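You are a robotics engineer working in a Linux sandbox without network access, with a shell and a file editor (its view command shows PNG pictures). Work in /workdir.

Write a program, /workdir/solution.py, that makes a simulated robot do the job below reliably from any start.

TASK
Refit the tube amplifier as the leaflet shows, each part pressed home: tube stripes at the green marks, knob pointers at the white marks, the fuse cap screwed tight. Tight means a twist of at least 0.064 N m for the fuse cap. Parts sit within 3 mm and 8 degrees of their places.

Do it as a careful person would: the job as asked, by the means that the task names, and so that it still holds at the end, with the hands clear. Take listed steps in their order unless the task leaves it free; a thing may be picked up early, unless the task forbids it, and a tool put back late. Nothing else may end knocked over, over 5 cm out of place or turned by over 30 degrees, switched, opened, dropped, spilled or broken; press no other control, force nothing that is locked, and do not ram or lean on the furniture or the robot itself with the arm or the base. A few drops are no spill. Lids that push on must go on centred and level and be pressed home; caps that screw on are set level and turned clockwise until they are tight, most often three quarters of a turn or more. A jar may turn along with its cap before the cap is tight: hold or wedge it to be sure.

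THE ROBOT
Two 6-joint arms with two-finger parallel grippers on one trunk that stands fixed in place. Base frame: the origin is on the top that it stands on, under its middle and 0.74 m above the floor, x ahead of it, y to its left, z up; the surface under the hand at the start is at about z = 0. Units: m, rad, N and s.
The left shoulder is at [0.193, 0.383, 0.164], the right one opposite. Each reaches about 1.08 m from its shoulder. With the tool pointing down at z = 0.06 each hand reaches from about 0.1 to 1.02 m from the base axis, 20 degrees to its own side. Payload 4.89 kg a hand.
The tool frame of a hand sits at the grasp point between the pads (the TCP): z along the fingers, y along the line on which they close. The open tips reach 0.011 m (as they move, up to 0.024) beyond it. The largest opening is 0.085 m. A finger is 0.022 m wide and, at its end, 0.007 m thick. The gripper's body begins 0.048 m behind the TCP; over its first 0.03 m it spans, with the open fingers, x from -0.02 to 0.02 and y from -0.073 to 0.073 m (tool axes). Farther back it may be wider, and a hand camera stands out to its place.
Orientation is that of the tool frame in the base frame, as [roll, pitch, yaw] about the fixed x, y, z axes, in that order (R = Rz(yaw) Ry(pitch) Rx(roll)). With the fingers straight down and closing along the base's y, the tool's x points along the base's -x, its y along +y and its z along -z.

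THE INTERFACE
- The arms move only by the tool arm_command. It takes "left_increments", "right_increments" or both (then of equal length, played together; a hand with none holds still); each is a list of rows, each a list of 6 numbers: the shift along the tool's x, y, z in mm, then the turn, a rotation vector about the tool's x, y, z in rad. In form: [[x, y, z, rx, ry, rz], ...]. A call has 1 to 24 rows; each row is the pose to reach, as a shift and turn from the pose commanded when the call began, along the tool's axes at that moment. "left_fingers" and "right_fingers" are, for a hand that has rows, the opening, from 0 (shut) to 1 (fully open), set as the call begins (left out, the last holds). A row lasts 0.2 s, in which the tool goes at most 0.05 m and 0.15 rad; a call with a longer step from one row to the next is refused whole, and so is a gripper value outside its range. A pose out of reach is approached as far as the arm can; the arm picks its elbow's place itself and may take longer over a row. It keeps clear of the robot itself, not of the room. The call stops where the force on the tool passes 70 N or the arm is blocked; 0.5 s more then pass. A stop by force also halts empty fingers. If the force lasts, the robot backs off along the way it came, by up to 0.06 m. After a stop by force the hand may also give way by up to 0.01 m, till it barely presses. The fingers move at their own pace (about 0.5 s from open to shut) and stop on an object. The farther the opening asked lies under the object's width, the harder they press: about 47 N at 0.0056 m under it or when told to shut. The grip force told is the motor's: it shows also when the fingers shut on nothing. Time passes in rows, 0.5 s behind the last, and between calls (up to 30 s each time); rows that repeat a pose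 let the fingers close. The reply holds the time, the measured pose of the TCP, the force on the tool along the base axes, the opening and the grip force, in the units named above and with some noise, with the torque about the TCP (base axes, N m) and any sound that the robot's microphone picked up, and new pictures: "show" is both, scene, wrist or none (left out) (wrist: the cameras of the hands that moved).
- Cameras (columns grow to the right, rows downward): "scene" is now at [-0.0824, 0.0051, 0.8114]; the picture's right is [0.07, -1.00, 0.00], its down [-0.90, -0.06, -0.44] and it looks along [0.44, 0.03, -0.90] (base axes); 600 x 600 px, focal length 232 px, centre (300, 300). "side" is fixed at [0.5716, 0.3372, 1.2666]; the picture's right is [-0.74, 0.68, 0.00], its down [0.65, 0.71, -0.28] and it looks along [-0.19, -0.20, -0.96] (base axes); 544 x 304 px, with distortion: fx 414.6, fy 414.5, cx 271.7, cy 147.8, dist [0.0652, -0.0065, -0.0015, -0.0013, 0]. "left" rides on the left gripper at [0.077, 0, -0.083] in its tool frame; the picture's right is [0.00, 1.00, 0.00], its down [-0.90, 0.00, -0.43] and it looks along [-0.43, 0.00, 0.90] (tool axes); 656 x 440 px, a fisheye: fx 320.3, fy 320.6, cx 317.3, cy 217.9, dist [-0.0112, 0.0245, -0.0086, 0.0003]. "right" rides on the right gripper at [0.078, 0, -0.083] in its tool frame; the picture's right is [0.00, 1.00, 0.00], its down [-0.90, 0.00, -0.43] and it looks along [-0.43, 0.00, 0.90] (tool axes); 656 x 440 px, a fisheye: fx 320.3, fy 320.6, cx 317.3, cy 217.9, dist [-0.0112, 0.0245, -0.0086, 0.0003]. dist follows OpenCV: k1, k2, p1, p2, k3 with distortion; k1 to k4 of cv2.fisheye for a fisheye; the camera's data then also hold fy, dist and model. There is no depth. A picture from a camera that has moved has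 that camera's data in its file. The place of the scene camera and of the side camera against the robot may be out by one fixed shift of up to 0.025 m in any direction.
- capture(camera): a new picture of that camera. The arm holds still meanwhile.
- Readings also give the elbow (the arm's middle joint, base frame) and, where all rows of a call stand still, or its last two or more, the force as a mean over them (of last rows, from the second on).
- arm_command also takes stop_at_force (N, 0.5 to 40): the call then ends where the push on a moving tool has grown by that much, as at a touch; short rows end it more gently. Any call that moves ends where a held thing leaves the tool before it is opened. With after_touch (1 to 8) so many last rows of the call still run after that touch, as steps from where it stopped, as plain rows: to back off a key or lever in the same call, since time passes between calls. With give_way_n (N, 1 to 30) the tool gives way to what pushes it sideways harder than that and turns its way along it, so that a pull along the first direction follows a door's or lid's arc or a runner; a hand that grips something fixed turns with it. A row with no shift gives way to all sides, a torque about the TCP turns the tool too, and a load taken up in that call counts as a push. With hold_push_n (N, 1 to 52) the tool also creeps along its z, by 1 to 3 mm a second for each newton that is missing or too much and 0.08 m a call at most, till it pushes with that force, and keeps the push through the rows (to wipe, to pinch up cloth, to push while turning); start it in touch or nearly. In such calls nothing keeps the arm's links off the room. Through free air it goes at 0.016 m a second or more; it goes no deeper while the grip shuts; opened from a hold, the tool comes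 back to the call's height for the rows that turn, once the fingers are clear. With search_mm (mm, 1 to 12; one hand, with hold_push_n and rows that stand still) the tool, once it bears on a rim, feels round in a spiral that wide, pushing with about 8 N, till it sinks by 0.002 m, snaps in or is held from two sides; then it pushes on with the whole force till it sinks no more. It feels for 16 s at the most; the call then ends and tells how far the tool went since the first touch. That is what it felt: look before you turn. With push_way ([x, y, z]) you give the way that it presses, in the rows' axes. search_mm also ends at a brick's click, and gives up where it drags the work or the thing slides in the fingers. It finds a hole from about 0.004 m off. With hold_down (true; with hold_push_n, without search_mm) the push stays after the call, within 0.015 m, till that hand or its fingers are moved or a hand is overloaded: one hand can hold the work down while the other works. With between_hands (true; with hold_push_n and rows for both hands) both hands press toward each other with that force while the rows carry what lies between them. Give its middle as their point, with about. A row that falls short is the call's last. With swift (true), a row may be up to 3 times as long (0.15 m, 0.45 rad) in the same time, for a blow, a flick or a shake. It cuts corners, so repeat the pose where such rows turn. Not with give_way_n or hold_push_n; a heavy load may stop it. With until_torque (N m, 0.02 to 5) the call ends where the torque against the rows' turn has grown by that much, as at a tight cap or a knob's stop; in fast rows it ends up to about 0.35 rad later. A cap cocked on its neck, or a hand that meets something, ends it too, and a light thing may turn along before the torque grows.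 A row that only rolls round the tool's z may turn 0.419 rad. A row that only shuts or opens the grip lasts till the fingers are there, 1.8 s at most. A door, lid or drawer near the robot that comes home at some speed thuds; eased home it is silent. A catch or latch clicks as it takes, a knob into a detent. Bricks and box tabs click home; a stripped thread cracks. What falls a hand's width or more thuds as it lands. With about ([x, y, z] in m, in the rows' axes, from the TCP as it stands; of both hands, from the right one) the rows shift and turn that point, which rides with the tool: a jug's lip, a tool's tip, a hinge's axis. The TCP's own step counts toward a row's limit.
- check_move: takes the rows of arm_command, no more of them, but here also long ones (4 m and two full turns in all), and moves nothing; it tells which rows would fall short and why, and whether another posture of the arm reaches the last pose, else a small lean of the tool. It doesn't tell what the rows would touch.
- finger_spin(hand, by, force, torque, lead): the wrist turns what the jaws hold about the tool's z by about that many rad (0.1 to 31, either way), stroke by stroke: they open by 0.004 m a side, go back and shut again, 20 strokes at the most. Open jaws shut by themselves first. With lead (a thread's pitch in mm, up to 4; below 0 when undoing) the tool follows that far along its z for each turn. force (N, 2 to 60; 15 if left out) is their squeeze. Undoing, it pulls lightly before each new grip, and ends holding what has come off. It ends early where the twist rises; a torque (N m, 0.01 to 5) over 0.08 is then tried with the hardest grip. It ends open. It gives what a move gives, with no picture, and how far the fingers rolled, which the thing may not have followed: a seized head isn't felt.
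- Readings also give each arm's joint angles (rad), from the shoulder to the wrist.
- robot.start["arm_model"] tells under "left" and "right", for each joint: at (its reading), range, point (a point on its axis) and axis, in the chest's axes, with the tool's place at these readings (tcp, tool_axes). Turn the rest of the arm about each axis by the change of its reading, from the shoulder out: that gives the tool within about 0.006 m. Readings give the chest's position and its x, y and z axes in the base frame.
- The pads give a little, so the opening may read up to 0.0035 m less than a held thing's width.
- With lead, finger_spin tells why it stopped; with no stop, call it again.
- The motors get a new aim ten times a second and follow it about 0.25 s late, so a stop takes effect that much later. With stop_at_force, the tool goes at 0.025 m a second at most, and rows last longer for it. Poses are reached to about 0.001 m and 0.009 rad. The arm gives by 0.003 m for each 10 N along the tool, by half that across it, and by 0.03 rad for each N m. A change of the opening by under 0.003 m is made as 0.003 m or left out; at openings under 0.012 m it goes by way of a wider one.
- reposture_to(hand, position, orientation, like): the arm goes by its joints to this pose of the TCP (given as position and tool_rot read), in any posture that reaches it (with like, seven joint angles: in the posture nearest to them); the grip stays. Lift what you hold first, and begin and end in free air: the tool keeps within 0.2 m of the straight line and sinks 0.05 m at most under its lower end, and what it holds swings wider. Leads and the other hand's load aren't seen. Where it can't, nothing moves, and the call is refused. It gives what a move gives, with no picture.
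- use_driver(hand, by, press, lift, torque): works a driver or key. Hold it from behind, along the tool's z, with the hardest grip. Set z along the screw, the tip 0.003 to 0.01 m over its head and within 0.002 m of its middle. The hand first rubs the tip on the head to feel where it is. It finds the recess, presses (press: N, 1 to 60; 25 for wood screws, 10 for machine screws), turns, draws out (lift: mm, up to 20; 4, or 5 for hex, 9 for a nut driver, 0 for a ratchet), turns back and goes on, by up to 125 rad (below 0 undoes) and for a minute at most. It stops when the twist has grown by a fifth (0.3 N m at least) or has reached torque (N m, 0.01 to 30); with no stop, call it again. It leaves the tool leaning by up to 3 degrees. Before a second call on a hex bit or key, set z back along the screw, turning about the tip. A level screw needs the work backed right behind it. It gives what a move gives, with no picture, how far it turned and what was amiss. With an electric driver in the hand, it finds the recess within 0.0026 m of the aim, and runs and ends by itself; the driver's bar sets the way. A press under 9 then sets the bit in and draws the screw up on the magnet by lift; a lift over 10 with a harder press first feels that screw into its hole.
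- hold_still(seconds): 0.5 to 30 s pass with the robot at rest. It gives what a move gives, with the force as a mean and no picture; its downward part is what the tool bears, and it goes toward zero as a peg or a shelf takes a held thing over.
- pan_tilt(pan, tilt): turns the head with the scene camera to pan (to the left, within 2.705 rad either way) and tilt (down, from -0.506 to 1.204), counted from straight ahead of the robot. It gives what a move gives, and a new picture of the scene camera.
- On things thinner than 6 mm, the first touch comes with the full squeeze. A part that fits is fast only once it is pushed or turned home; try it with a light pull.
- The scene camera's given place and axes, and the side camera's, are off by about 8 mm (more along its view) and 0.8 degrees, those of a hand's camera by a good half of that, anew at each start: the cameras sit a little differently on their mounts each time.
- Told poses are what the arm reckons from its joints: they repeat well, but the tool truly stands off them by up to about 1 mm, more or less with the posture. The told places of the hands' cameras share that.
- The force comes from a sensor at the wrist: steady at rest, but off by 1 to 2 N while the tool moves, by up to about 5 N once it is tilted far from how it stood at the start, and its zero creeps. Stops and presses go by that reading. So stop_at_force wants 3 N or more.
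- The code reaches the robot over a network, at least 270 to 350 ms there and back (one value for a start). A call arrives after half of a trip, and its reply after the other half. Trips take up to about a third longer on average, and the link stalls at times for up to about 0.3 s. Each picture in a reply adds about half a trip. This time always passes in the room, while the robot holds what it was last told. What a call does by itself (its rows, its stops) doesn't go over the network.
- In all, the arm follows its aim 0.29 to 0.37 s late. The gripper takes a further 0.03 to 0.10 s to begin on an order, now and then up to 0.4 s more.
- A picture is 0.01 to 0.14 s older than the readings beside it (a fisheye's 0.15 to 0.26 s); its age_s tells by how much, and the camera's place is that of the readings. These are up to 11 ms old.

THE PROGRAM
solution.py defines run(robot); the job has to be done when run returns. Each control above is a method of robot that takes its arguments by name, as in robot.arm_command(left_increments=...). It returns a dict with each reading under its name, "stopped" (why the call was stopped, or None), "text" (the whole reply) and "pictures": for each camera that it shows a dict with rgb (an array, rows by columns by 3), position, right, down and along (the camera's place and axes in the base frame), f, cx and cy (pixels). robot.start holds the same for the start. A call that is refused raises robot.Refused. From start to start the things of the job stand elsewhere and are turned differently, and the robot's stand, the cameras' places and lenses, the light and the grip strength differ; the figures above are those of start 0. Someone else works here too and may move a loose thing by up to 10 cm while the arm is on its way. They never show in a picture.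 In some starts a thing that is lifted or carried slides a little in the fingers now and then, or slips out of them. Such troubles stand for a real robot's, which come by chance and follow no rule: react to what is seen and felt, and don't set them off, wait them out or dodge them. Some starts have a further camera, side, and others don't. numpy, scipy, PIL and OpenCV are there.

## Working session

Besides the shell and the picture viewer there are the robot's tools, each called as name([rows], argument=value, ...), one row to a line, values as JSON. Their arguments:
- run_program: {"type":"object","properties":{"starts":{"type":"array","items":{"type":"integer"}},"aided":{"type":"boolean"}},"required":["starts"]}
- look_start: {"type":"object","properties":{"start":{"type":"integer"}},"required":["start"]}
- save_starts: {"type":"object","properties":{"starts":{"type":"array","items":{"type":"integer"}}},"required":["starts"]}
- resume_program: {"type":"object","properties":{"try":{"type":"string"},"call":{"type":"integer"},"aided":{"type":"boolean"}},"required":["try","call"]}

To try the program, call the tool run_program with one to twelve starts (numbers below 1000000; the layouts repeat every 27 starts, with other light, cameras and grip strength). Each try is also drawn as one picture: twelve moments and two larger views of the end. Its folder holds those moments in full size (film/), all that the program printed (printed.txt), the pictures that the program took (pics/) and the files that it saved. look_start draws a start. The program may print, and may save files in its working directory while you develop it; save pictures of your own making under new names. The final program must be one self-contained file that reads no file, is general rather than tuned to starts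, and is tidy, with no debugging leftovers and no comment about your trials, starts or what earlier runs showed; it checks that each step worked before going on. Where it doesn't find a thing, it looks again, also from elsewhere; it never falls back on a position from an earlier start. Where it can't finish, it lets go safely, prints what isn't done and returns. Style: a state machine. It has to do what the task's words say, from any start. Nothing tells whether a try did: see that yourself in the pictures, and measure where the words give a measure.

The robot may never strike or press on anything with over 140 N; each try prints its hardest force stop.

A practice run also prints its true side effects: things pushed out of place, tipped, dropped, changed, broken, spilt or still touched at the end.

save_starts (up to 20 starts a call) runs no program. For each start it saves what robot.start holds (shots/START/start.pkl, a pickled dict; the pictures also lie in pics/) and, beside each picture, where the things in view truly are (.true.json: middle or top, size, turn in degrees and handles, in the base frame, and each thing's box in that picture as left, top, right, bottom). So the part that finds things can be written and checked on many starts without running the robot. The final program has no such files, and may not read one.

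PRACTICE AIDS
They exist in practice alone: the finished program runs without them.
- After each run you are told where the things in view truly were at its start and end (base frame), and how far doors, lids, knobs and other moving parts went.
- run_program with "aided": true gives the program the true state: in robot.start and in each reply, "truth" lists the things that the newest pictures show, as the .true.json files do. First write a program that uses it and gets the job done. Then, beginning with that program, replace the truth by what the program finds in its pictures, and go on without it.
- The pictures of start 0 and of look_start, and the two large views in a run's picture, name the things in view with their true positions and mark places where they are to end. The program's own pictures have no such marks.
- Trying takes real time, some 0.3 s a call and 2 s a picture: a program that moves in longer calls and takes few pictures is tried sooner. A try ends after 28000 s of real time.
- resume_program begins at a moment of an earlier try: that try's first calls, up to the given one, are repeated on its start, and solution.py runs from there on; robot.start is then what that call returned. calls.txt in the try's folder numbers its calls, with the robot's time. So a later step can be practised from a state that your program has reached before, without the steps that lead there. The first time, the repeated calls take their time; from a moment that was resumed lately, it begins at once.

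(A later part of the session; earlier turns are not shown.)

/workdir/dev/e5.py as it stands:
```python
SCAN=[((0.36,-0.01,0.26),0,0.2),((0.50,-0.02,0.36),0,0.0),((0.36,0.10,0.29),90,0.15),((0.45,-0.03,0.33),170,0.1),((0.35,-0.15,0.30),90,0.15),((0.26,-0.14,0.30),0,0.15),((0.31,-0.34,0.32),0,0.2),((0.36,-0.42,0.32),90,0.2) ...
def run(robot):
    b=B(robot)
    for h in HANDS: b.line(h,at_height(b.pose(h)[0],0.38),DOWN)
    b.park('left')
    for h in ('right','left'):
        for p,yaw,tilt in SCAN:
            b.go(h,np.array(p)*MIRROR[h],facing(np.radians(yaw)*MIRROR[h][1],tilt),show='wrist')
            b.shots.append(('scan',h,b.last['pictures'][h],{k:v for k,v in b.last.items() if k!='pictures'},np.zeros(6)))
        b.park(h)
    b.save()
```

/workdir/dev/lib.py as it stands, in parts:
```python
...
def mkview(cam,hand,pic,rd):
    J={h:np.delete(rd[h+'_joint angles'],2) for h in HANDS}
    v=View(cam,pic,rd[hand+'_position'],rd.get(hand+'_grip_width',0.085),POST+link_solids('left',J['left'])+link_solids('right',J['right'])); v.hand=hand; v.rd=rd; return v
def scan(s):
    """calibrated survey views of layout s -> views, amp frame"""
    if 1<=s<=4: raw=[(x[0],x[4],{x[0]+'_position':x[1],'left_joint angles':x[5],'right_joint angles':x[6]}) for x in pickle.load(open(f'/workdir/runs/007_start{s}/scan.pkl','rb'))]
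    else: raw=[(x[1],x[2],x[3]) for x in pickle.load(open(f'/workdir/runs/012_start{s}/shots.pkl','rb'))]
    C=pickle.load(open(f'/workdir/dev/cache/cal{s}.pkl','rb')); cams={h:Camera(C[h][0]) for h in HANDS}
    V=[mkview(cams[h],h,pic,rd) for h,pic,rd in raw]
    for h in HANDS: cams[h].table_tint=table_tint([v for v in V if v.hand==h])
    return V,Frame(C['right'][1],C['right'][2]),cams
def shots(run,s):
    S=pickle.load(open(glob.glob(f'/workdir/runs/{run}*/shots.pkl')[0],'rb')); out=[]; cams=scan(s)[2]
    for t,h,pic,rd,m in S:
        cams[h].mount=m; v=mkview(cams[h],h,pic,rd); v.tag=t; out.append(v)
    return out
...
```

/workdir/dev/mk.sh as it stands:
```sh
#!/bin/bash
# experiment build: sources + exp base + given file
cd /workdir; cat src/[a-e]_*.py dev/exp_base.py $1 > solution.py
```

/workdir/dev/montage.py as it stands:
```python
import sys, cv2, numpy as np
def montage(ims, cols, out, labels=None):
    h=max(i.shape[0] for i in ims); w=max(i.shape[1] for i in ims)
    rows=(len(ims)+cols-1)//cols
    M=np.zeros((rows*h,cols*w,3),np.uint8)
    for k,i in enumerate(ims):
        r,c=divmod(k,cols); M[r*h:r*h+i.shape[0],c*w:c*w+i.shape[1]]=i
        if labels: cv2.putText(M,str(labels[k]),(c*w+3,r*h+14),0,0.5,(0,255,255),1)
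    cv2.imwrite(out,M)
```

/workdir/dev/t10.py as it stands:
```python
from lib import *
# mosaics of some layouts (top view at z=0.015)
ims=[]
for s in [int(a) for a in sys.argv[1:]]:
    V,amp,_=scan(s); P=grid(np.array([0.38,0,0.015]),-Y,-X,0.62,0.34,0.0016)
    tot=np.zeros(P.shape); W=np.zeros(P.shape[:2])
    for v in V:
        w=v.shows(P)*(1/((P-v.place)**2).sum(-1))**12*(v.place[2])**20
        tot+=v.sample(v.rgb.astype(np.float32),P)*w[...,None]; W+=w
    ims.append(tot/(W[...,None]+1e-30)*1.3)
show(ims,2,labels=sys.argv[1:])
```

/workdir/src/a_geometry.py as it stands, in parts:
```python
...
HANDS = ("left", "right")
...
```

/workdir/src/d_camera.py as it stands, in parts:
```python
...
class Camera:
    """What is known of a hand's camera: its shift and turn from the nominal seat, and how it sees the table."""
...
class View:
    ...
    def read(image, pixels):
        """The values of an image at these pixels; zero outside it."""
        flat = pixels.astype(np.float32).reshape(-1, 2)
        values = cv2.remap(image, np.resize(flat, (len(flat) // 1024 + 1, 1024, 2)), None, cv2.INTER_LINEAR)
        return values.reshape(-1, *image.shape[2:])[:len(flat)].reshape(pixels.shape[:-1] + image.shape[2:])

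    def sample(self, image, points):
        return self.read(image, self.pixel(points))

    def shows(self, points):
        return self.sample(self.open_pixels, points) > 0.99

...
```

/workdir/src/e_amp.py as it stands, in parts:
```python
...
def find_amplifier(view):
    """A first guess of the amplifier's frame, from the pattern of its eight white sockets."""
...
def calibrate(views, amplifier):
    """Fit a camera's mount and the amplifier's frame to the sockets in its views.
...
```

View /workdir/v/a.png

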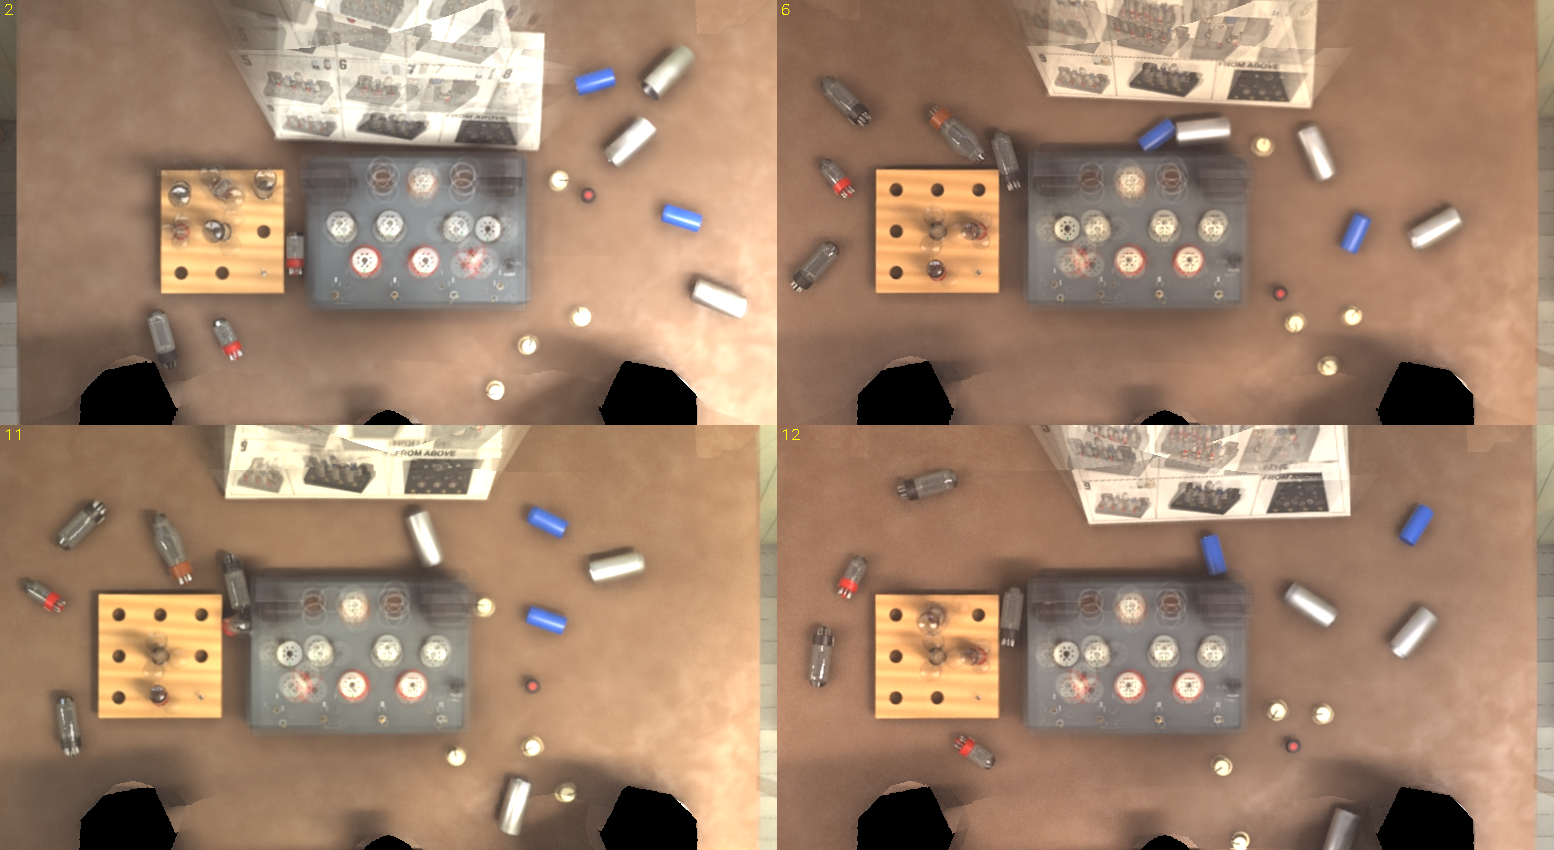

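```bash
cd /workdir && dev/mk.sh dev/e5.py && python3 -c "import ast;ast.parse(open('solution.py').read())"
```

```text
(no output)
```

run_program(starts=[16,17,18,19,20,21,22,23,24,25,26])

```text
start 16: the program ran to its end; ended at 79 s after 23 calls; force stops 0; side effects: none; picture: runs/014_start16/film.png
truly, at the start (base frame, m): cartridge fuse middle [0.278, 0.182, 0.02], turned -88.0 degrees; brown based tube middle [0.408, 0.252, 0.065], turned -68.0 degrees; blue capacitor middle [0.414, -0.307, 0.015], turned 63.0 degrees; blue capacitor middle [0.434, -0.404, 0.015], turned 119.0 degrees; black based tube middle [0.45, 0.423, 0.015], turned 52.0 degrees; black based tube middle [0.41, 0.186, 0.055], turned -76.0 degrees; black based tube middle [0.342, 0.25, 0.055], turned -53.0 degrees; black based tube middle [0.27, 0.389, 0.015], turned 42.0 degrees; red based tube middle [0.34, 0.316, 0.042], turned -63.0 degrees; shield can middle [0.357, -0.426, 0.019], turned 70.0 degrees; red based tube middle [0.344, 0.184, 0.042], turned -123.0 degrees; shield can middle [0.497, -0.295, 0.019], turned -121.0 degrees; red based tube middle [0.164, 0.156, 0.014], turned 144.0 degrees; shield can middle [0.508, -0.198, 0.019], turned 74.0 degrees; pointer knob middle [0.089, -0.077, 0.01], turned -139.0 degrees; pointer knob middle [0.131, -0.279, 0.01], turned -6.0 degrees
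truly, at the end (base frame, m): cartridge fuse middle [0.278, 0.182, 0.02], turned -88.0 degrees; brown based tube middle [0.408, 0.252, 0.065], turned -68.0 degrees; blue capacitor middle [0.414, -0.307, 0.015], turned 63.0 degrees; blue capacitor middle [0.434, -0.404, 0.015], turned 119.0 degrees; black based tube middle [0.45, 0.423, 0.015], turned 52.0 degrees; black based tube middle [0.41, 0.186, 0.055], turned -76.0 degrees; black based tube middle [0.342, 0.25, 0.055], turned -53.0 degrees; black based tube middle [0.27, 0.389, 0.015], turned 42.0 degrees; red based tube middle [0.34, 0.316, 0.042], turned -63.0 degrees; shield can middle [0.357, -0.426, 0.019], turned 70.0 degrees; red based tube middle [0.344, 0.184, 0.042], turned -123.0 degrees; shield can middle [0.497, -0.295, 0.019], turned -121.0 degrees; red based tube middle [0.164, 0.156, 0.014], turned 144.0 degrees; shield can middle [0.508, -0.198, 0.019], turned 74.0 degrees; pointer knob middle [0.089, -0.077, 0.01], turned -139.0 degrees; pointer knob middle [0.131, -0.279, 0.01], turned -6.0 degrees

start 17: the program ran to its end; ended at 76 s after 23 calls; force stops 0; side effects: none; picture: runs/014_start17/film.png
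truly, at the start (base frame, m): cartridge fuse middle [0.277, 0.243, 0.02], turned -90.0 degrees; brown based tube middle [0.409, 0.308, 0.065], turned -70.0 degrees; blue capacitor middle [0.136, -0.209, 0.015], turned -125.0 degrees; blue capacitor middle [0.577, -0.321, 0.015], turned -101.0 degrees; black based tube middle [0.502, 0.392, 0.015], turned -154.0 degrees; black based tube middle [0.564, 0.247, 0.015], turned -114.0 degrees; black based tube middle [0.343, 0.308, 0.055], turned -55.0 degrees; black based tube middle [0.266, 0.479, 0.015], turned 15.0 degrees; red based tube middle [0.343, 0.374, 0.042], turned -65.0 degrees; shield can middle [0.517, 0.024, 0.019], turned -121.0 degrees; red based tube middle [0.343, 0.242, 0.042], turned -125.0 degrees; shield can middle [0.463, -0.354, 0.019], turned -9.0 degrees; red based tube middle [0.277, 0.309, 0.042], turned -82.0 degrees; shield can middle [0.446, -0.458, 0.019], turned 139.0 degrees; pointer knob middle [0.161, -0.138, 0.01], turned -62.0 degrees; pointer knob middle [0.312, -0.357, 0.01], turned -98.0 degrees
truly, at the end (base frame, m): cartridge fuse middle [0.277, 0.243, 0.02], turned -90.0 degrees; brown based tube middle [0.409, 0.308, 0.065], turned -70.0 degrees; blue capacitor middle [0.136, -0.209, 0.015], turned -125.0 degrees; blue capacitor middle [0.577, -0.321, 0.015], turned -101.0 degrees; black based tube middle [0.502, 0.392, 0.015], turned -154.0 degrees; black based tube middle [0.564, 0.247, 0.015], turned -114.0 degrees; black based tube middle [0.343, 0.308, 0.055], turned -55.0 degrees; black based tube middle [0.266, 0.479, 0.015], turned 15.0 degrees; red based tube middle [0.343, 0.374, 0.042], turned -65.0 degrees; shield can middle [0.517, 0.024, 0.019],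 turned -121.0 degrees; red based tube middle [0.343, 0.242, 0.042], turned -125.0 degrees; shield can middle [0.463, -0.354, 0.019], turned -9.0 degrees; red based tube middle [0.277, 0.309, 0.042], turned -82.0 degrees; shield can middle [0.446, -0.458, 0.019], turned 139.0 degrees; pointer knob middle [0.161, -0.138, 0.01], turned -62.0 degrees; pointer knob middle [0.312, -0.357, 0.01], turned -98.0 degrees

start 18: the program ran to its end; ended at 75 s after 23 calls; force stops 0; side effects: none; picture: runs/014_start18/film.png
truly, at the start (base frame, m): cartridge fuse middle [0.245, 0.275, 0.02], turned -86.0 degrees; brown based tube middle [0.477, 0.371, 0.02], turned 169.0 degrees; blue capacitor middle [0.564, -0.235, 0.015], turned -46.0 degrees; blue capacitor middle [0.457, -0.199, 0.015], turned 36.0 degrees; black based tube middle [0.476, 0.479, 0.015], turned -47.0 degrees; black based tube middle [0.53, 0.238, 0.015], turned -128.0 degrees; black based tube middle [0.306, 0.346, 0.055], turned -51.0 degrees; black based tube middle [0.235, 0.406, 0.055], turned -101.0 degrees; red based tube middle [0.301, 0.411, 0.042], turned -61.0 degrees; shield can middle [0.126, -0.082, 0.019], turned 50.0 degrees; red based tube middle [0.311, 0.28, 0.042], turned -121.0 degrees; shield can middle [0.468, -0.323, 0.019], turned 93.0 degrees; red based tube middle [0.24, 0.341, 0.042], turned -78.0 degrees; shield can middle [0.37, -0.384, 0.019], turned 132.0 degrees; pointer knob middle [0.279, -0.17, 0.01], turned -101.0 degrees; pointer knob middle [0.277, -0.264, 0.01], turned 171.0 degrees
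truly, at the end (base frame, m): cartridge fuse middle [0.245, 0.275, 0.02], turned -86.0 degrees; brown based tube middle [0.477, 0.371, 0.02], turned 169.0 degrees; blue capacitor middle [0.564, -0.235, 0.015], turned -46.0 degrees; blue capacitor middle [0.457, -0.199, 0.015], turned 36.0 degrees; black based tube middle [0.476, 0.479, 0.015], turned -47.0 degrees; black based tube middle [0.53, 0.238, 0.015], turned -128.0 degrees; black based tube middle [0.306, 0.346, 0.055], turned -51.0 degrees; black based tube middle [0.235, 0.406, 0.055], turned -101.0 degrees; red based tube middle [0.301, 0.411, 0.042], turned -61.0 degrees; shield can middle [0.126, -0.082, 0.019], turned 50.0 degrees; red based tube middle [0.311, 0.28, 0.042], turned -121.0 degrees; shield can middle [0.468, -0.323, 0.019], turned 93.0 degrees; red based tube middle [0.24, 0.341, 0.042], turned -78.0 degrees; shield can middle [0.37, -0.384, 0.019], turned 132.0 degrees; pointer knob middle [0.279, -0.17, 0.01], turned -101.0 degrees; pointer knob middle [0.277, -0.264, 0.01], turned 171.0 degrees

start 19: the program ran to its end; ended at 73 s after 23 calls; force stops 0; side effects: none; picture: runs/014_start19/film.png
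truly, at the start (base frame, m): cartridge fuse middle [0.257, 0.249, 0.02], turned -98.0 degrees; brown based tube middle [0.469, 0.23, 0.02], turned -178.0 degrees; blue capacitor middle [0.267, -0.445, 0.015], turned 101.0 degrees; blue capacitor middle [0.576, -0.282, 0.015], turned 86.0 degrees; black based tube middle [0.511, 0.34, 0.015], turned -39.0 degrees; black based tube middle [0.512, 0.147, 0.015], turned 56.0 degrees; black based tube middle [0.331, 0.305, 0.055], turned -63.0 degrees; black based tube middle [0.275, 0.379, 0.055], turned -113.0 degrees; red based tube middle [0.34, 0.371, 0.042], turned -73.0 degrees; shield can middle [0.387, -0.402, 0.019], turned 173.0 degrees; red based tube middle [0.323, 0.24, 0.042], turned -133.0 degrees; shield can middle [0.437, -0.322, 0.019], turned -37.0 degrees; red based tube middle [0.266, 0.314, 0.042], turned -90.0 degrees; shield can middle [0.377, -0.525, 0.019], turned 22.0 degrees; pointer knob middle [0.181, -0.219, 0.01], turned -11.0 degrees; pointer knob middle [0.121, -0.278, 0.01], turned -85.0 degrees
truly, at the end (base frame, m): cartridge fuse middle [0.257, 0.249, 0.02], turned -98.0 degrees; brown based tube middle [0.469, 0.23, 0.02], turned -178.0 degrees; blue capacitor middle [0.267, -0.445, 0.015], turned 101.0 degrees; blue capacitor middle [0.576, -0.282, 0.015], turned 86.0 degrees; black based tube middle [0.511, 0.34, 0.015], turned -39.0 degrees; black based tube middle [0.512, 0.147, 0.015], turned 56.0 degrees; black based tube middle [0.331, 0.305, 0.055], turned -63.0 degrees; black based tube middle [0.275, 0.379, 0.055], turned -113.0 degrees; red based tube middle [0.34, 0.371, 0.042], turned -73.0 degrees; shield can middle [0.387, -0.402, 0.019], turned 173.0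 degrees; red based tube middle [0.323, 0.24, 0.042], turned -133.0 degrees; shield can middle [0.437, -0.322, 0.019], turned -37.0 degrees; red based tube middle [0.266, 0.314, 0.042], turned -90.0 degrees; shield can middle [0.377, -0.525, 0.019], turned 22.0 degrees; pointer knob middle [0.181, -0.219, 0.01], turned -11.0 degrees; pointer knob middle [0.121, -0.278, 0.01], turned -85.0 degrees

start 20: the program ran to its end; ended at 78 s after 23 calls; force stops 0; side effects: none; picture: runs/014_start20/film.png
truly, at the start (base frame, m): cartridge fuse middle [0.341, 0.174, 0.02], turned -84.0 degrees; brown based tube middle [0.466, 0.253, 0.065], turned -64.0 degrees; blue capacitor middle [0.478, -0.515, 0.015], turned 6.0 degrees; blue capacitor middle [0.089, -0.285, 0.015], turned 0.0 degrees; black based tube middle [0.46, 0.319, 0.055], turned -114.0 degrees; black based tube middle [0.473, 0.187, 0.055], turned -72.0 degrees; black based tube middle [0.401, 0.247, 0.055], turned -49.0 degrees; black based tube middle [0.213, 0.364, 0.015], turned -28.0 degrees; red based tube middle [0.318, 0.415, 0.014], turned -104.0 degrees; shield can middle [0.054, -0.165, 0.019], turned -130.0 degrees; red based tube middle [0.407, 0.181, 0.042], turned -119.0 degrees; shield can middle [0.274, -0.284, 0.019], turned 168.0 degrees; red based tube middle [0.13, 0.093, 0.014], turned -92.0 degrees; shield can middle [0.453, -0.383, 0.019], turned -68.0 degrees; pointer knob middle [0.195, -0.24, 0.01], turned -109.0 degrees; pointer knob middle [0.19, -0.366, 0.01], turned -107.0 degrees
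truly, at the end (base frame, m): cartridge fuse middle [0.341, 0.174, 0.02], turned -84.0 degrees; brown based tube middle [0.466, 0.253, 0.065], turned -64.0 degrees; blue capacitor middle [0.478, -0.515, 0.015], turned 6.0 degrees; blue capacitor middle [0.089, -0.285, 0.015], turned 0.0 degrees; black based tube middle [0.46, 0.319, 0.055], turned -114.0 degrees; black based tube middle [0.473, 0.187, 0.055], turned -72.0 degrees; black based tube middle [0.401, 0.247, 0.055], turned -49.0 degrees; black based tube middle [0.213, 0.364, 0.015], turned -28.0 degrees; red based tube middle [0.318, 0.415, 0.014], turned -104.0 degrees; shield can middle [0.054, -0.165, 0.019], turned -130.0 degrees; red based tube middle [0.407, 0.181, 0.042], turned -119.0 degrees; shield can middle [0.274, -0.284, 0.019], turned 168.0 degrees; red based tube middle [0.13, 0.093, 0.014], turned -92.0 degrees; shield can middle [0.453, -0.383, 0.019], turned -68.0 degrees; pointer knob middle [0.195, -0.24, 0.01], turned -109.0 degrees; pointer knob middle [0.19, -0.366, 0.01], turned -107.0 degrees

start 21: the program ran to its end; ended at 77 s after 23 calls; force stops 0; side effects: none; picture: runs/014_start21/film.png
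truly, at the start (base frame, m): cartridge fuse middle [0.275, 0.282, 0.02], turned -90.0 degrees; brown based tube middle [0.511, 0.41, 0.02], turned -84.0 degrees; blue capacitor middle [0.57, -0.265, 0.015], turned -120.0 degrees; blue capacitor middle [0.366, -0.207, 0.015], turned 39.0 degrees; black based tube middle [0.533, 0.513, 0.015], turned 153.0 degrees; black based tube middle [0.529, 0.336, 0.015], turned -20.0 degrees; black based tube middle [0.341, 0.348, 0.055], turned -55.0 degrees; black based tube middle [0.27, 0.497, 0.015], turned -114.0 degrees; red based tube middle [0.37, 0.529, 0.014], turned -76.0 degrees; shield can middle [0.304, -0.369, 0.019], turned -86.0 degrees; red based tube middle [0.341, 0.282, 0.042], turned -125.0 degrees; shield can middle [0.524, -0.097, 0.019], turned -174.0 degrees; red based tube middle [0.275, 0.348, 0.042], turned -82.0 degrees; shield can middle [0.615, -0.383, 0.019], turned -54.0 degrees; pointer knob middle [0.26, -0.175, 0.01], turned -38.0 degrees; pointer knob middle [0.094, -0.175, 0.01], turned 20.0 degrees
truly, at the end (base frame, m): cartridge fuse middle [0.275, 0.282, 0.02], turned -90.0 degrees; brown based tube middle [0.511, 0.41, 0.02], turned -84.0 degrees; blue capacitor middle [0.57, -0.265, 0.015], turned -120.0 degrees; blue capacitor middle [0.366, -0.207, 0.015], turned 39.0 degrees; black based tube middle [0.533, 0.513, 0.015], turned 153.0 degrees; black based tube middle [0.529, 0.336, 0.015], turned -20.0 degrees; black based tube middle [0.341, 0.348, 0.055], turned -55.0 degrees; black based tube middle [0.27, 0.497, 0.015], turned -114.0 degrees; red based tube middle [0.37, 0.529, 0.014], turned -76.0 degrees; shield can middle [0.304, -0.369, 0.019], turned -86.0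 degrees; red based tube middle [0.341, 0.282, 0.042], turned -125.0 degrees; shield can middle [0.524, -0.097, 0.019], turned -174.0 degrees; red based tube middle [0.275, 0.348, 0.042], turned -82.0 degrees; shield can middle [0.615, -0.383, 0.019], turned -54.0 degrees; pointer knob middle [0.26, -0.175, 0.01], turned -38.0 degrees; pointer knob middle [0.094, -0.175, 0.01], turned 20.0 degrees

start 22: the program ran to its end; ended at 77 s after 23 calls; force stops 0; side effects: none; picture: runs/014_start22/film.png
truly, at the start (base frame, m): cartridge fuse middle [0.25, 0.285, 0.02], turned -89.0 degrees; brown based tube middle [0.522, 0.252, 0.02], turned 168.0 degrees; blue capacitor middle [0.18, -0.072, 0.015], turned 93.0 degrees; blue capacitor middle [0.354, -0.365, 0.015], turned -124.0 degrees; black based tube middle [0.628, 0.378, 0.015], turned 111.0 degrees; black based tube middle [0.382, 0.288, 0.055], turned -77.0 degrees; black based tube middle [0.314, 0.352, 0.055], turned -54.0 degrees; black based tube middle [0.294, 0.485, 0.015], turned 60.0 degrees; red based tube middle [0.313, 0.418, 0.042], turned -64.0 degrees; shield can middle [0.4, -0.264, 0.019], turned -36.0 degrees; red based tube middle [0.316, 0.286, 0.042], turned -124.0 degrees; shield can middle [0.534, -0.089, 0.019], turned -32.0 degrees; red based tube middle [0.248, 0.351, 0.042], turned -81.0 degrees; shield can middle [0.597, -0.339, 0.019], turned 172.0 degrees; pointer knob middle [0.212, -0.193, 0.01], turned 32.0 degrees; pointer knob middle [0.1, -0.282, 0.01], turned -33.0 degrees
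truly, at the end (base frame, m): cartridge fuse middle [0.25, 0.285, 0.02], turned -89.0 degrees; brown based tube middle [0.522, 0.252, 0.02], turned 168.0 degrees; blue capacitor middle [0.18, -0.072, 0.015], turned 93.0 degrees; blue capacitor middle [0.354, -0.365, 0.015], turned -124.0 degrees; black based tube middle [0.628, 0.378, 0.015], turned 111.0 degrees; black based tube middle [0.382, 0.288, 0.055], turned -77.0 degrees; black based tube middle [0.314, 0.352, 0.055], turned -54.0 degrees; black based tube middle [0.294, 0.485, 0.015], turned 60.0 degrees; red based tube middle [0.313, 0.418, 0.042], turned -64.0 degrees; shield can middle [0.4, -0.264, 0.019], turned -36.0 degrees; red based tube middle [0.316, 0.286, 0.042], turned -124.0 degrees; shield can middle [0.534, -0.089, 0.019], turned -32.0 degrees; red based tube middle [0.248, 0.351, 0.042], turned -81.0 degrees; shield can middle [0.597, -0.339, 0.019], turned 172.0 degrees; pointer knob middle [0.212, -0.193, 0.01], turned 32.0 degrees; pointer knob middle [0.1, -0.282, 0.01], turned -33.0 degrees

start 23: the program ran to its end; ended at 76 s after 23 calls; force stops 0; side effects: none; picture: runs/014_start23/film.png
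truly, at the start (base frame, m): cartridge fuse middle [0.284, 0.249, 0.02], turned -90.0 degrees; brown based tube middle [0.416, 0.315, 0.065], turned -70.0 degrees; blue capacitor middle [0.326, -0.226, 0.015], turned 122.0 degrees; blue capacitor middle [0.486, -0.363, 0.015], turned -170.0 degrees; black based tube middle [0.549, 0.312, 0.015], turned 0.0 degrees; black based tube middle [0.416, 0.249, 0.055], turned -78.0 degrees; black based tube middle [0.35, 0.315, 0.055], turned -55.0 degrees; black based tube middle [0.261, 0.459, 0.015], turned -105.0 degrees; red based tube middle [0.35, 0.381, 0.042], turned -65.0 degrees; shield can middle [0.556, -0.442, 0.019], turned -166.0 degrees; red based tube middle [0.348, 0.195, 0.014], turned -103.0 degrees; shield can middle [0.504, -0.171, 0.019], turned 90.0 degrees; red based tube middle [0.14, 0.251, 0.014], turned -29.0 degrees; shield can middle [0.391, -0.32, 0.019], turned 95.0 degrees; pointer knob middle [0.049, -0.186, 0.01], turned -1.0 degrees; pointer knob middle [0.148, -0.228, 0.01], turned -66.0 degrees
truly, at the end (base frame, m): cartridge fuse middle [0.284, 0.249, 0.02], turned -90.0 degrees; brown based tube middle [0.416, 0.315, 0.065], turned -70.0 degrees; blue capacitor middle [0.326, -0.226, 0.015], turned 122.0 degrees; blue capacitor middle [0.486, -0.363, 0.015], turned -170.0 degrees; black based tube middle [0.549, 0.312, 0.015], turned 0.0 degrees; black based tube middle [0.416, 0.249, 0.055], turned -78.0 degrees; black based tube middle [0.35, 0.315, 0.055], turned -55.0 degrees; black based tube middle [0.261, 0.459, 0.015], turned -105.0 degrees; red based tube middle [0.35, 0.381, 0.042], turned -65.0 degrees; shield can middle [0.556, -0.442, 0.019], turned -166.0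 degrees; red based tube middle [0.348, 0.195, 0.014], turned -103.0 degrees; shield can middle [0.504, -0.171, 0.019], turned 90.0 degrees; red based tube middle [0.14, 0.251, 0.014], turned -29.0 degrees; shield can middle [0.391, -0.32, 0.019], turned 95.0 degrees; pointer knob middle [0.049, -0.186, 0.01], turned -1.0 degrees; pointer knob middle [0.148, -0.228, 0.01], turned -66.0 degrees

start 24: the program ran to its end; ended at 76 s after 23 calls; force stops 0; side effects: none; picture: runs/014_start24/film.png
truly, at the start (base frame, m): cartridge fuse middle [0.269, 0.275, 0.02], turned -81.0 degrees; brown based tube middle [0.389, 0.361, 0.065], turned -61.0 degrees; blue capacitor middle [0.173, -0.265, 0.015], turned -173.0 degrees; blue capacitor middle [0.1, -0.07, 0.015], turned 101.0 degrees; black based tube middle [0.538, 0.399, 0.015], turned 92.0 degrees; black based tube middle [0.497, 0.283, 0.015], turned -29.0 degrees; black based tube middle [0.324, 0.35, 0.055], turned -46.0 degrees; black based tube middle [0.249, 0.406, 0.055], turned -96.0 degrees; red based tube middle [0.398, 0.527, 0.014], turned 119.0 degrees; shield can middle [0.536, -0.123, 0.019], turned -178.0 degrees; red based tube middle [0.334, 0.285, 0.042], turned -116.0 degrees; shield can middle [0.336, -0.361, 0.019], turned -26.0 degrees; red based tube middle [0.259, 0.34, 0.042], turned -73.0 degrees; shield can middle [0.466, -0.21, 0.019], turned 4.0 degrees; pointer knob middle [0.182, -0.133, 0.01], turned 54.0 degrees; pointer knob middle [0.248, -0.209, 0.01], turned -129.0 degrees
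truly, at the end (base frame, m): cartridge fuse middle [0.269, 0.275, 0.02], turned -81.0 degrees; brown based tube middle [0.389, 0.361, 0.065], turned -61.0 degrees; blue capacitor middle [0.173, -0.265, 0.015], turned -173.0 degrees; blue capacitor middle [0.1, -0.07, 0.015], turned 101.0 degrees; black based tube middle [0.538, 0.399, 0.015], turned 92.0 degrees; black based tube middle [0.497, 0.283, 0.015], turned -29.0 degrees; black based tube middle [0.324, 0.35, 0.055], turned -46.0 degrees; black based tube middle [0.249, 0.406, 0.055], turned -96.0 degrees; red based tube middle [0.398, 0.527, 0.014], turned 119.0 degrees; shield can middle [0.536, -0.123, 0.019], turned -178.0 degrees; red based tube middle [0.334, 0.285, 0.042], turned -116.0 degrees; shield can middle [0.336, -0.361, 0.019], turned -26.0 degrees; red based tube middle [0.259, 0.34, 0.042], turned -73.0 degrees; shield can middle [0.466, -0.21, 0.019], turned 4.0 degrees; pointer knob middle [0.182, -0.133, 0.01], turned 54.0 degrees; pointer knob middle [0.248, -0.209, 0.01], turned -129.0 degrees

start 25: the program ran to its end; ended at 77 s after 23 calls; force stops 0; side effects: none; picture: runs/014_start25/film.png
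truly, at the start (base frame, m): cartridge fuse middle [0.184, 0.199, 0.02], turned -90.0 degrees; brown based tube middle [0.316, 0.265, 0.065], turned -70.0 degrees; blue capacitor middle [0.436, -0.266, 0.015], turned -101.0 degrees; blue capacitor middle [0.404, -0.544, 0.015], turned -178.0 degrees; black based tube middle [0.461, 0.257, 0.015], turned -143.0 degrees; black based tube middle [0.412, 0.135, 0.015], turned 173.0 degrees; black based tube middle [0.25, 0.265, 0.055], turned -55.0 degrees; black based tube middle [-0.008, 0.258, 0.015], turned 112.0 degrees; red based tube middle [0.25, 0.331, 0.042], turned -65.0 degrees; shield can middle [0.427, -0.08, 0.019], turned 106.0 degrees; red based tube middle [0.25, 0.199, 0.042], turned -125.0 degrees; shield can middle [0.267, -0.46, 0.019], turned 155.0 degrees; red based tube middle [0.184, 0.265, 0.042], turned -82.0 degrees; shield can middle [0.51, -0.408, 0.019], turned 96.0 degrees; pointer knob middle [0.083, -0.087, 0.01], turned 82.0 degrees; pointer knob middle [0.019, -0.291, 0.01], turned -157.0 degrees
truly, at the end (base frame, m): cartridge fuse middle [0.184, 0.199, 0.02], turned -90.0 degrees; brown based tube middle [0.316, 0.265, 0.065], turned -70.0 degrees; blue capacitor middle [0.436, -0.266, 0.015], turned -101.0 degrees; blue capacitor middle [0.404, -0.544, 0.015], turned -178.0 degrees; black based tube middle [0.461, 0.257, 0.015], turned -143.0 degrees; black based tube middle [0.412, 0.135, 0.015], turned 173.0 degrees; black based tube middle [0.25, 0.265, 0.055], turned -55.0 degrees; black based tube middle [-0.008, 0.258, 0.015], turned 112.0 degrees; red based tube middle [0.25, 0.331, 0.042], turned -65.0 degrees; shield can middle [0.427, -0.08, 0.019], turned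 106.0 degrees; red based tube middle [0.25, 0.199, 0.042], turned -125.0 degrees; shield can middle [0.267, -0.46, 0.019], turned 155.0 degrees; red based tube middle [0.184, 0.265, 0.042], turned -82.0 degrees; shield can middle [0.51, -0.408, 0.019], turned 96.0 degrees; pointer knob middle [0.083, -0.087, 0.01], turned 82.0 degrees; pointer knob middle [0.019, -0.291, 0.01], turned -157.0 degrees

start 26: the program ran to its end; ended at 76 s after 23 calls; force stops 0; side effects: none; picture: runs/014_start26/film.png
truly, at the start (base frame, m): cartridge fuse middle [0.199, 0.363, 0.02], turned -109.0 degrees; brown based tube middle [0.423, 0.372, 0.021], turned -63.0 degrees; blue capacitor middle [0.529, -0.087, 0.015], turned -9.0 degrees; blue capacitor middle [0.618, -0.236, 0.015], turned -170.0 degrees; black based tube middle [0.366, 0.445, 0.055], turned -139.0 degrees; black based tube middle [0.512, 0.268, 0.015], turned 165.0 degrees; black based tube middle [0.282, 0.404, 0.055], turned -74.0 degrees; black based tube middle [0.241, 0.488, 0.055], turned -124.0 degrees; red based tube middle [0.304, 0.466, 0.042], turned -84.0 degrees; shield can middle [0.162, -0.038, 0.019], turned 95.0 degrees; red based tube middle [0.371, 0.245, 0.014], turned 54.0 degrees; shield can middle [0.477, -0.201, 0.019], turned 6.0 degrees; red based tube middle [0.22, 0.425, 0.042], turned -101.0 degrees; shield can middle [0.517, -0.285, 0.019], turned 174.0 degrees; pointer knob middle [0.293, -0.282, 0.01], turned -145.0 degrees; pointer knob middle [0.099, -0.176, 0.01], turned 21.0 degrees
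truly, at the end (base frame, m): cartridge fuse middle [0.199, 0.363, 0.02], turned -109.0 degrees; brown based tube middle [0.423, 0.372, 0.021], turned -63.0 degrees; blue capacitor middle [0.529, -0.087, 0.015], turned -9.0 degrees; blue capacitor middle [0.618, -0.236, 0.015], turned -170.0 degrees; black based tube middle [0.366, 0.445, 0.055], turned -139.0 degrees; black based tube middle [0.512, 0.268, 0.015], turned 165.0 degrees; black based tube middle [0.282, 0.404, 0.055], turned -74.0 degrees; black based tube middle [0.241, 0.488, 0.055], turned -124.0 degrees; red based tube middle [0.304, 0.466, 0.042], turned -84.0 degrees; shield can middle [0.162, -0.038, 0.019], turned 95.0 degrees; red based tube middle [0.371, 0.245, 0.014], turned 54.0 degrees; shield can middle [0.477, -0.201, 0.019], turned 6.0 degrees; red based tube middle [0.22, 0.425, 0.042], turned -101.0 degrees; shield can middle [0.517, -0.285, 0.019], turned 174.0 degrees; pointer knob middle [0.293, -0.282, 0.01], turned -145.0 degrees; pointer knob middle [0.099, -0.176, 0.01], turned 21.0 degrees
```

```bash
cd /workdir/dev && export OMP_NUM_THREADS=1 OPENBLAS_NUM_THREADS=1 && sed -i "s#open(f'/workdir/runs/012_start{s}/shots.pkl','rb')#open(f'/workdir/runs/01{2 if s<16 else 4}_start{s}/shots.pkl','rb')#" lib.py && cat > t11.py <<'E'
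from lib import *
for s in range(16,27):
    raw=[(x[1],x[2],x[3]) for x in pickle.load(open(f'/workdir/runs/014_start{s}/shots.pkl','rb'))]
    C={}
    for h in HANDS:
        V=[mkview(Camera(),hh,pic,rd) for hh,pic,rd in raw if hh==h][:6]
        g=find_amplifier(V[0]); m,amp,n,rms=calibrate(V,g); C[h]=(m,amp.origin,amp.angle)
        print(s,h,np.round(g.origin*1000),np.round(amp.origin*1000,1),round(np.degrees(amp.angle),2),n,round(rms,2))
    pickle.dump(C,open(f'cache/cal{s}.pkl','wb'))
E
python3 t11.py && sed -i 's/np.array(\[0.38,0,0.015\]),-Y,-X,0.62,0.34,0.0016/np.array([0.32,0,0.015]),-Y,-X,0.66,0.42,0.0018/' t10.py && python3 t10.py 20 23 25 26
```

```text
/workdir/src/e_amp.py:24: RuntimeWarning: divide by zero encountered in log
  light = np.log(view.sample(view.rgb[..., 1], points) + 8)
Traceback (most recent call last):
  File "/workdir/dev/t11.py", line 7, in <module>
    g=find_amplifier(V[0]); m,amp,n,rms=calibrate(V,g); C[h]=(m,amp.origin,amp.angle)
  File "/workdir/src/e_amp.py", line 25, in find_amplifier
    discs = (cv2.GaussianBlur(light, (0, 0), 4) - cv2.GaussianBlur(light, (0, 0), 11)) * view.shows(points)
             ~~~~~~~~~~~~~~~~^^^^^^^^^^^^^^^^^^
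cv2.error: OpenCV(4.12.0) /io/opencv/modules/imgproc/src/smooth.dispatch.cpp:202: error: (-2:Unspecified error) in function 'cv::Mat cv::getGaussianKernel(int, double, int)'
> :
>     'ktype == CV_32F || ktype == CV_64F'
> where
>     'ktype' is 7 (CV_16F)
```

View /workdir/v/a.png

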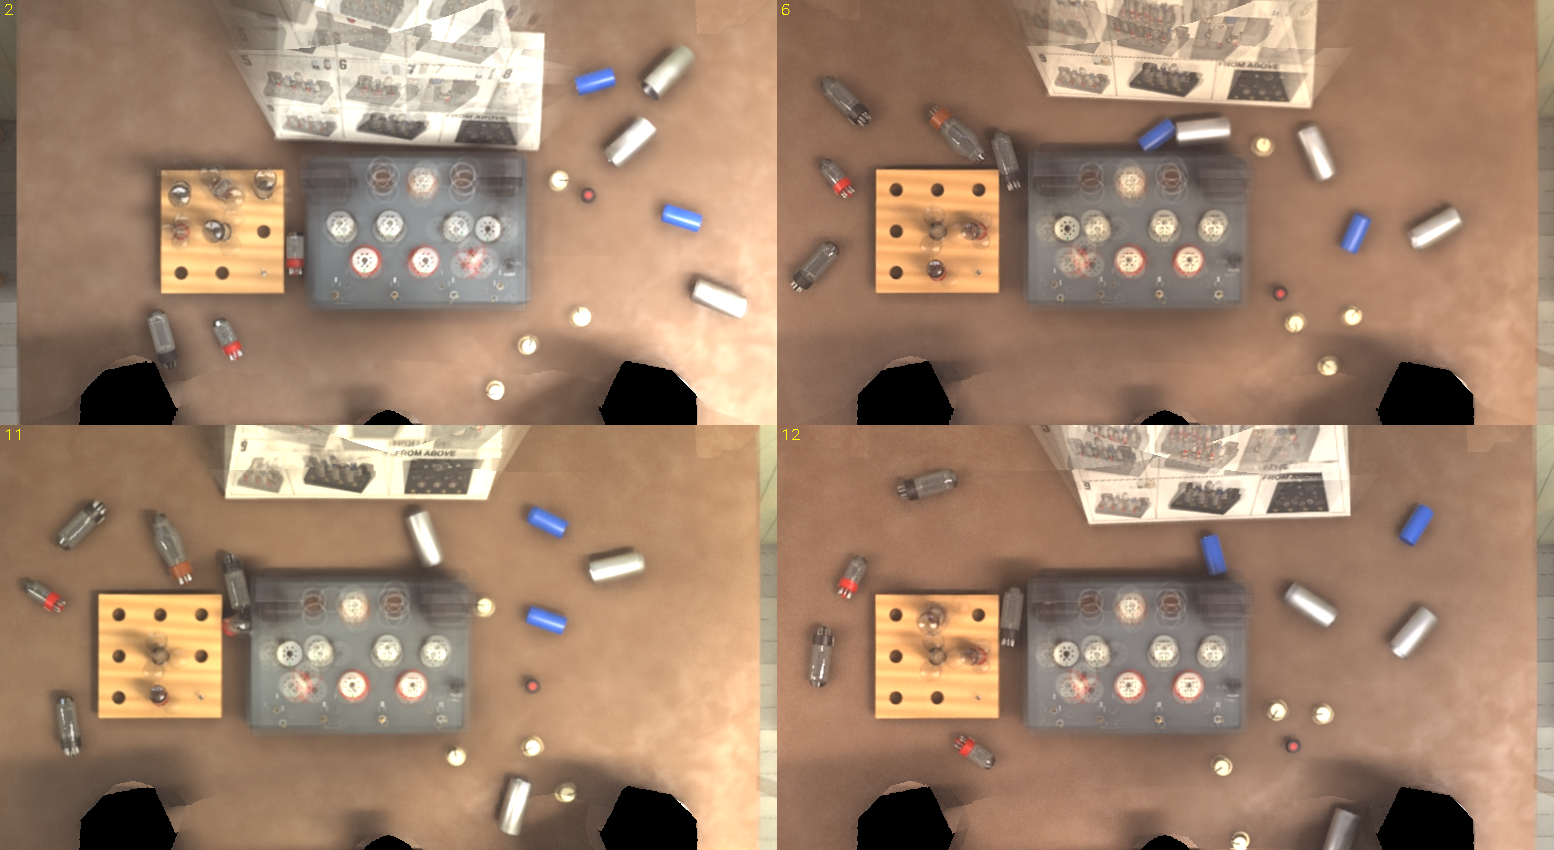

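```bash
cd /workdir/dev && export OMP_NUM_THREADS=1 OPENBLAS_NUM_THREADS=1 && python3 - <<'E'
p='/workdir/src/e_amp.py'; s=open(p).read()
s=s.replace("""    light = np.log(view.sample(view.rgb[..., 1], points) + 8)
    discs = (cv2.GaussianBlur(light, (0, 0), 4) - cv2.GaussianBlur(light, (0, 0), 11)) * view.shows(points)
    discs = np.clip(discs, -0.3, 0.3).astype(np.float32)
""","""    seen, light = view.shows(points).astype(np.float32), np.log(view.sample(view.grey, points) + 8)
    mean = lambda width: cv2.GaussianBlur(light * seen, (0, 0), width) / (cv2.GaussianBlur(seen, (0, 0), width) + 1e-6)
    discs = np.clip(mean(4) - mean(11), -0.3, 0.3) * seen
""")
open(p,'w').write(s)
E
python3 t11.py && sed -i 's/np.array(\[0.38,0,0.015\]),-Y,-X,0.62,0.34,0.0016/np.array([0.32,0,0.015]),-Y,-X,0.66,0.42,0.0018/' t10.py && python3 t10.py 20 23 25 26
```

```text
16 left [359. -50.   0.] [ 3.541e+02 -5.030e+01  2.000e-01] 0.02 33 0.12
16 right [350. -61.   0.] [353.1 -51.2   0.4] -0.11 40 0.2
17 left [358. -10.   0.] [ 3.54e+02 -1.00e-01  4.00e-01] 0.02 43 0.11
17 right [350.  -8.   0.] [3.534e+02 0.000e+00 2.000e-01] -0.07 42 0.1
18 left [360.  45.   0.] [ 3.539e+02  5.020e+01 -2.000e-01] -0.0 41 0.18
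18 right [358.  46.   0.] [ 3.539e+02  5.040e+01 -1.000e-01] 0.02 39 0.13
19 left [349. -58.   0.] [354.  -50.1   0.5] 0.05 40 0.08
19 right [350. -54.   0.] [ 3.538e+02 -5.040e+01  2.000e-01] -0.03 39 0.16
20 left [349. -56.   0.] [354.3 -50.    0.6] 0.06 40 0.09
20 right [354. -58.   0.] [ 3.536e+02 -5.030e+01  2.000e-01] -0.01 41 0.1
21 left [348.  40.   0.] [354.4  49.9   0.6] -0.02 41 0.08
21 right [351.  42.   0.] [354.8  50.2   0.8] -0.04 40 0.11
22 left [348.  46.   0.] [354.2  49.6   0.5] 0.09 35 0.13
22 right [352.  50.   0.] [353.9  49.2   0.4] -0.03 40 0.07
23 left [355.  -6.   0.] [ 3.541e+02 -5.000e-01  2.000e-01] -0.05 42 0.09
23 right [352.  -2.   0.] [3.539e+02 0.000e+00 2.000e-01] -0.06 40 0.09
24 left [354.  40.   0.] [ 3.546e+02  4.990e+01 -3.000e-01] 0.01 41 0.13
24 right [356.  42.   0.] [3.54e+02 4.96e+01 3.00e-01] -0.02 40 0.08
25 left [249. -44.   0.] [254.3 -50.5  -0.3] 0.06 34 0.08
25 right [254. -58.   0.] [ 2.542e+02 -4.990e+01 -2.000e-01] 0.03 33 0.11
26 left [355.  52.   0.] [354.3  50.1  -0.4] -0.01 41 0.13
26 right [352.  45.   0.] [353.7  49.7   0.7] -0.08 40 0.11
```

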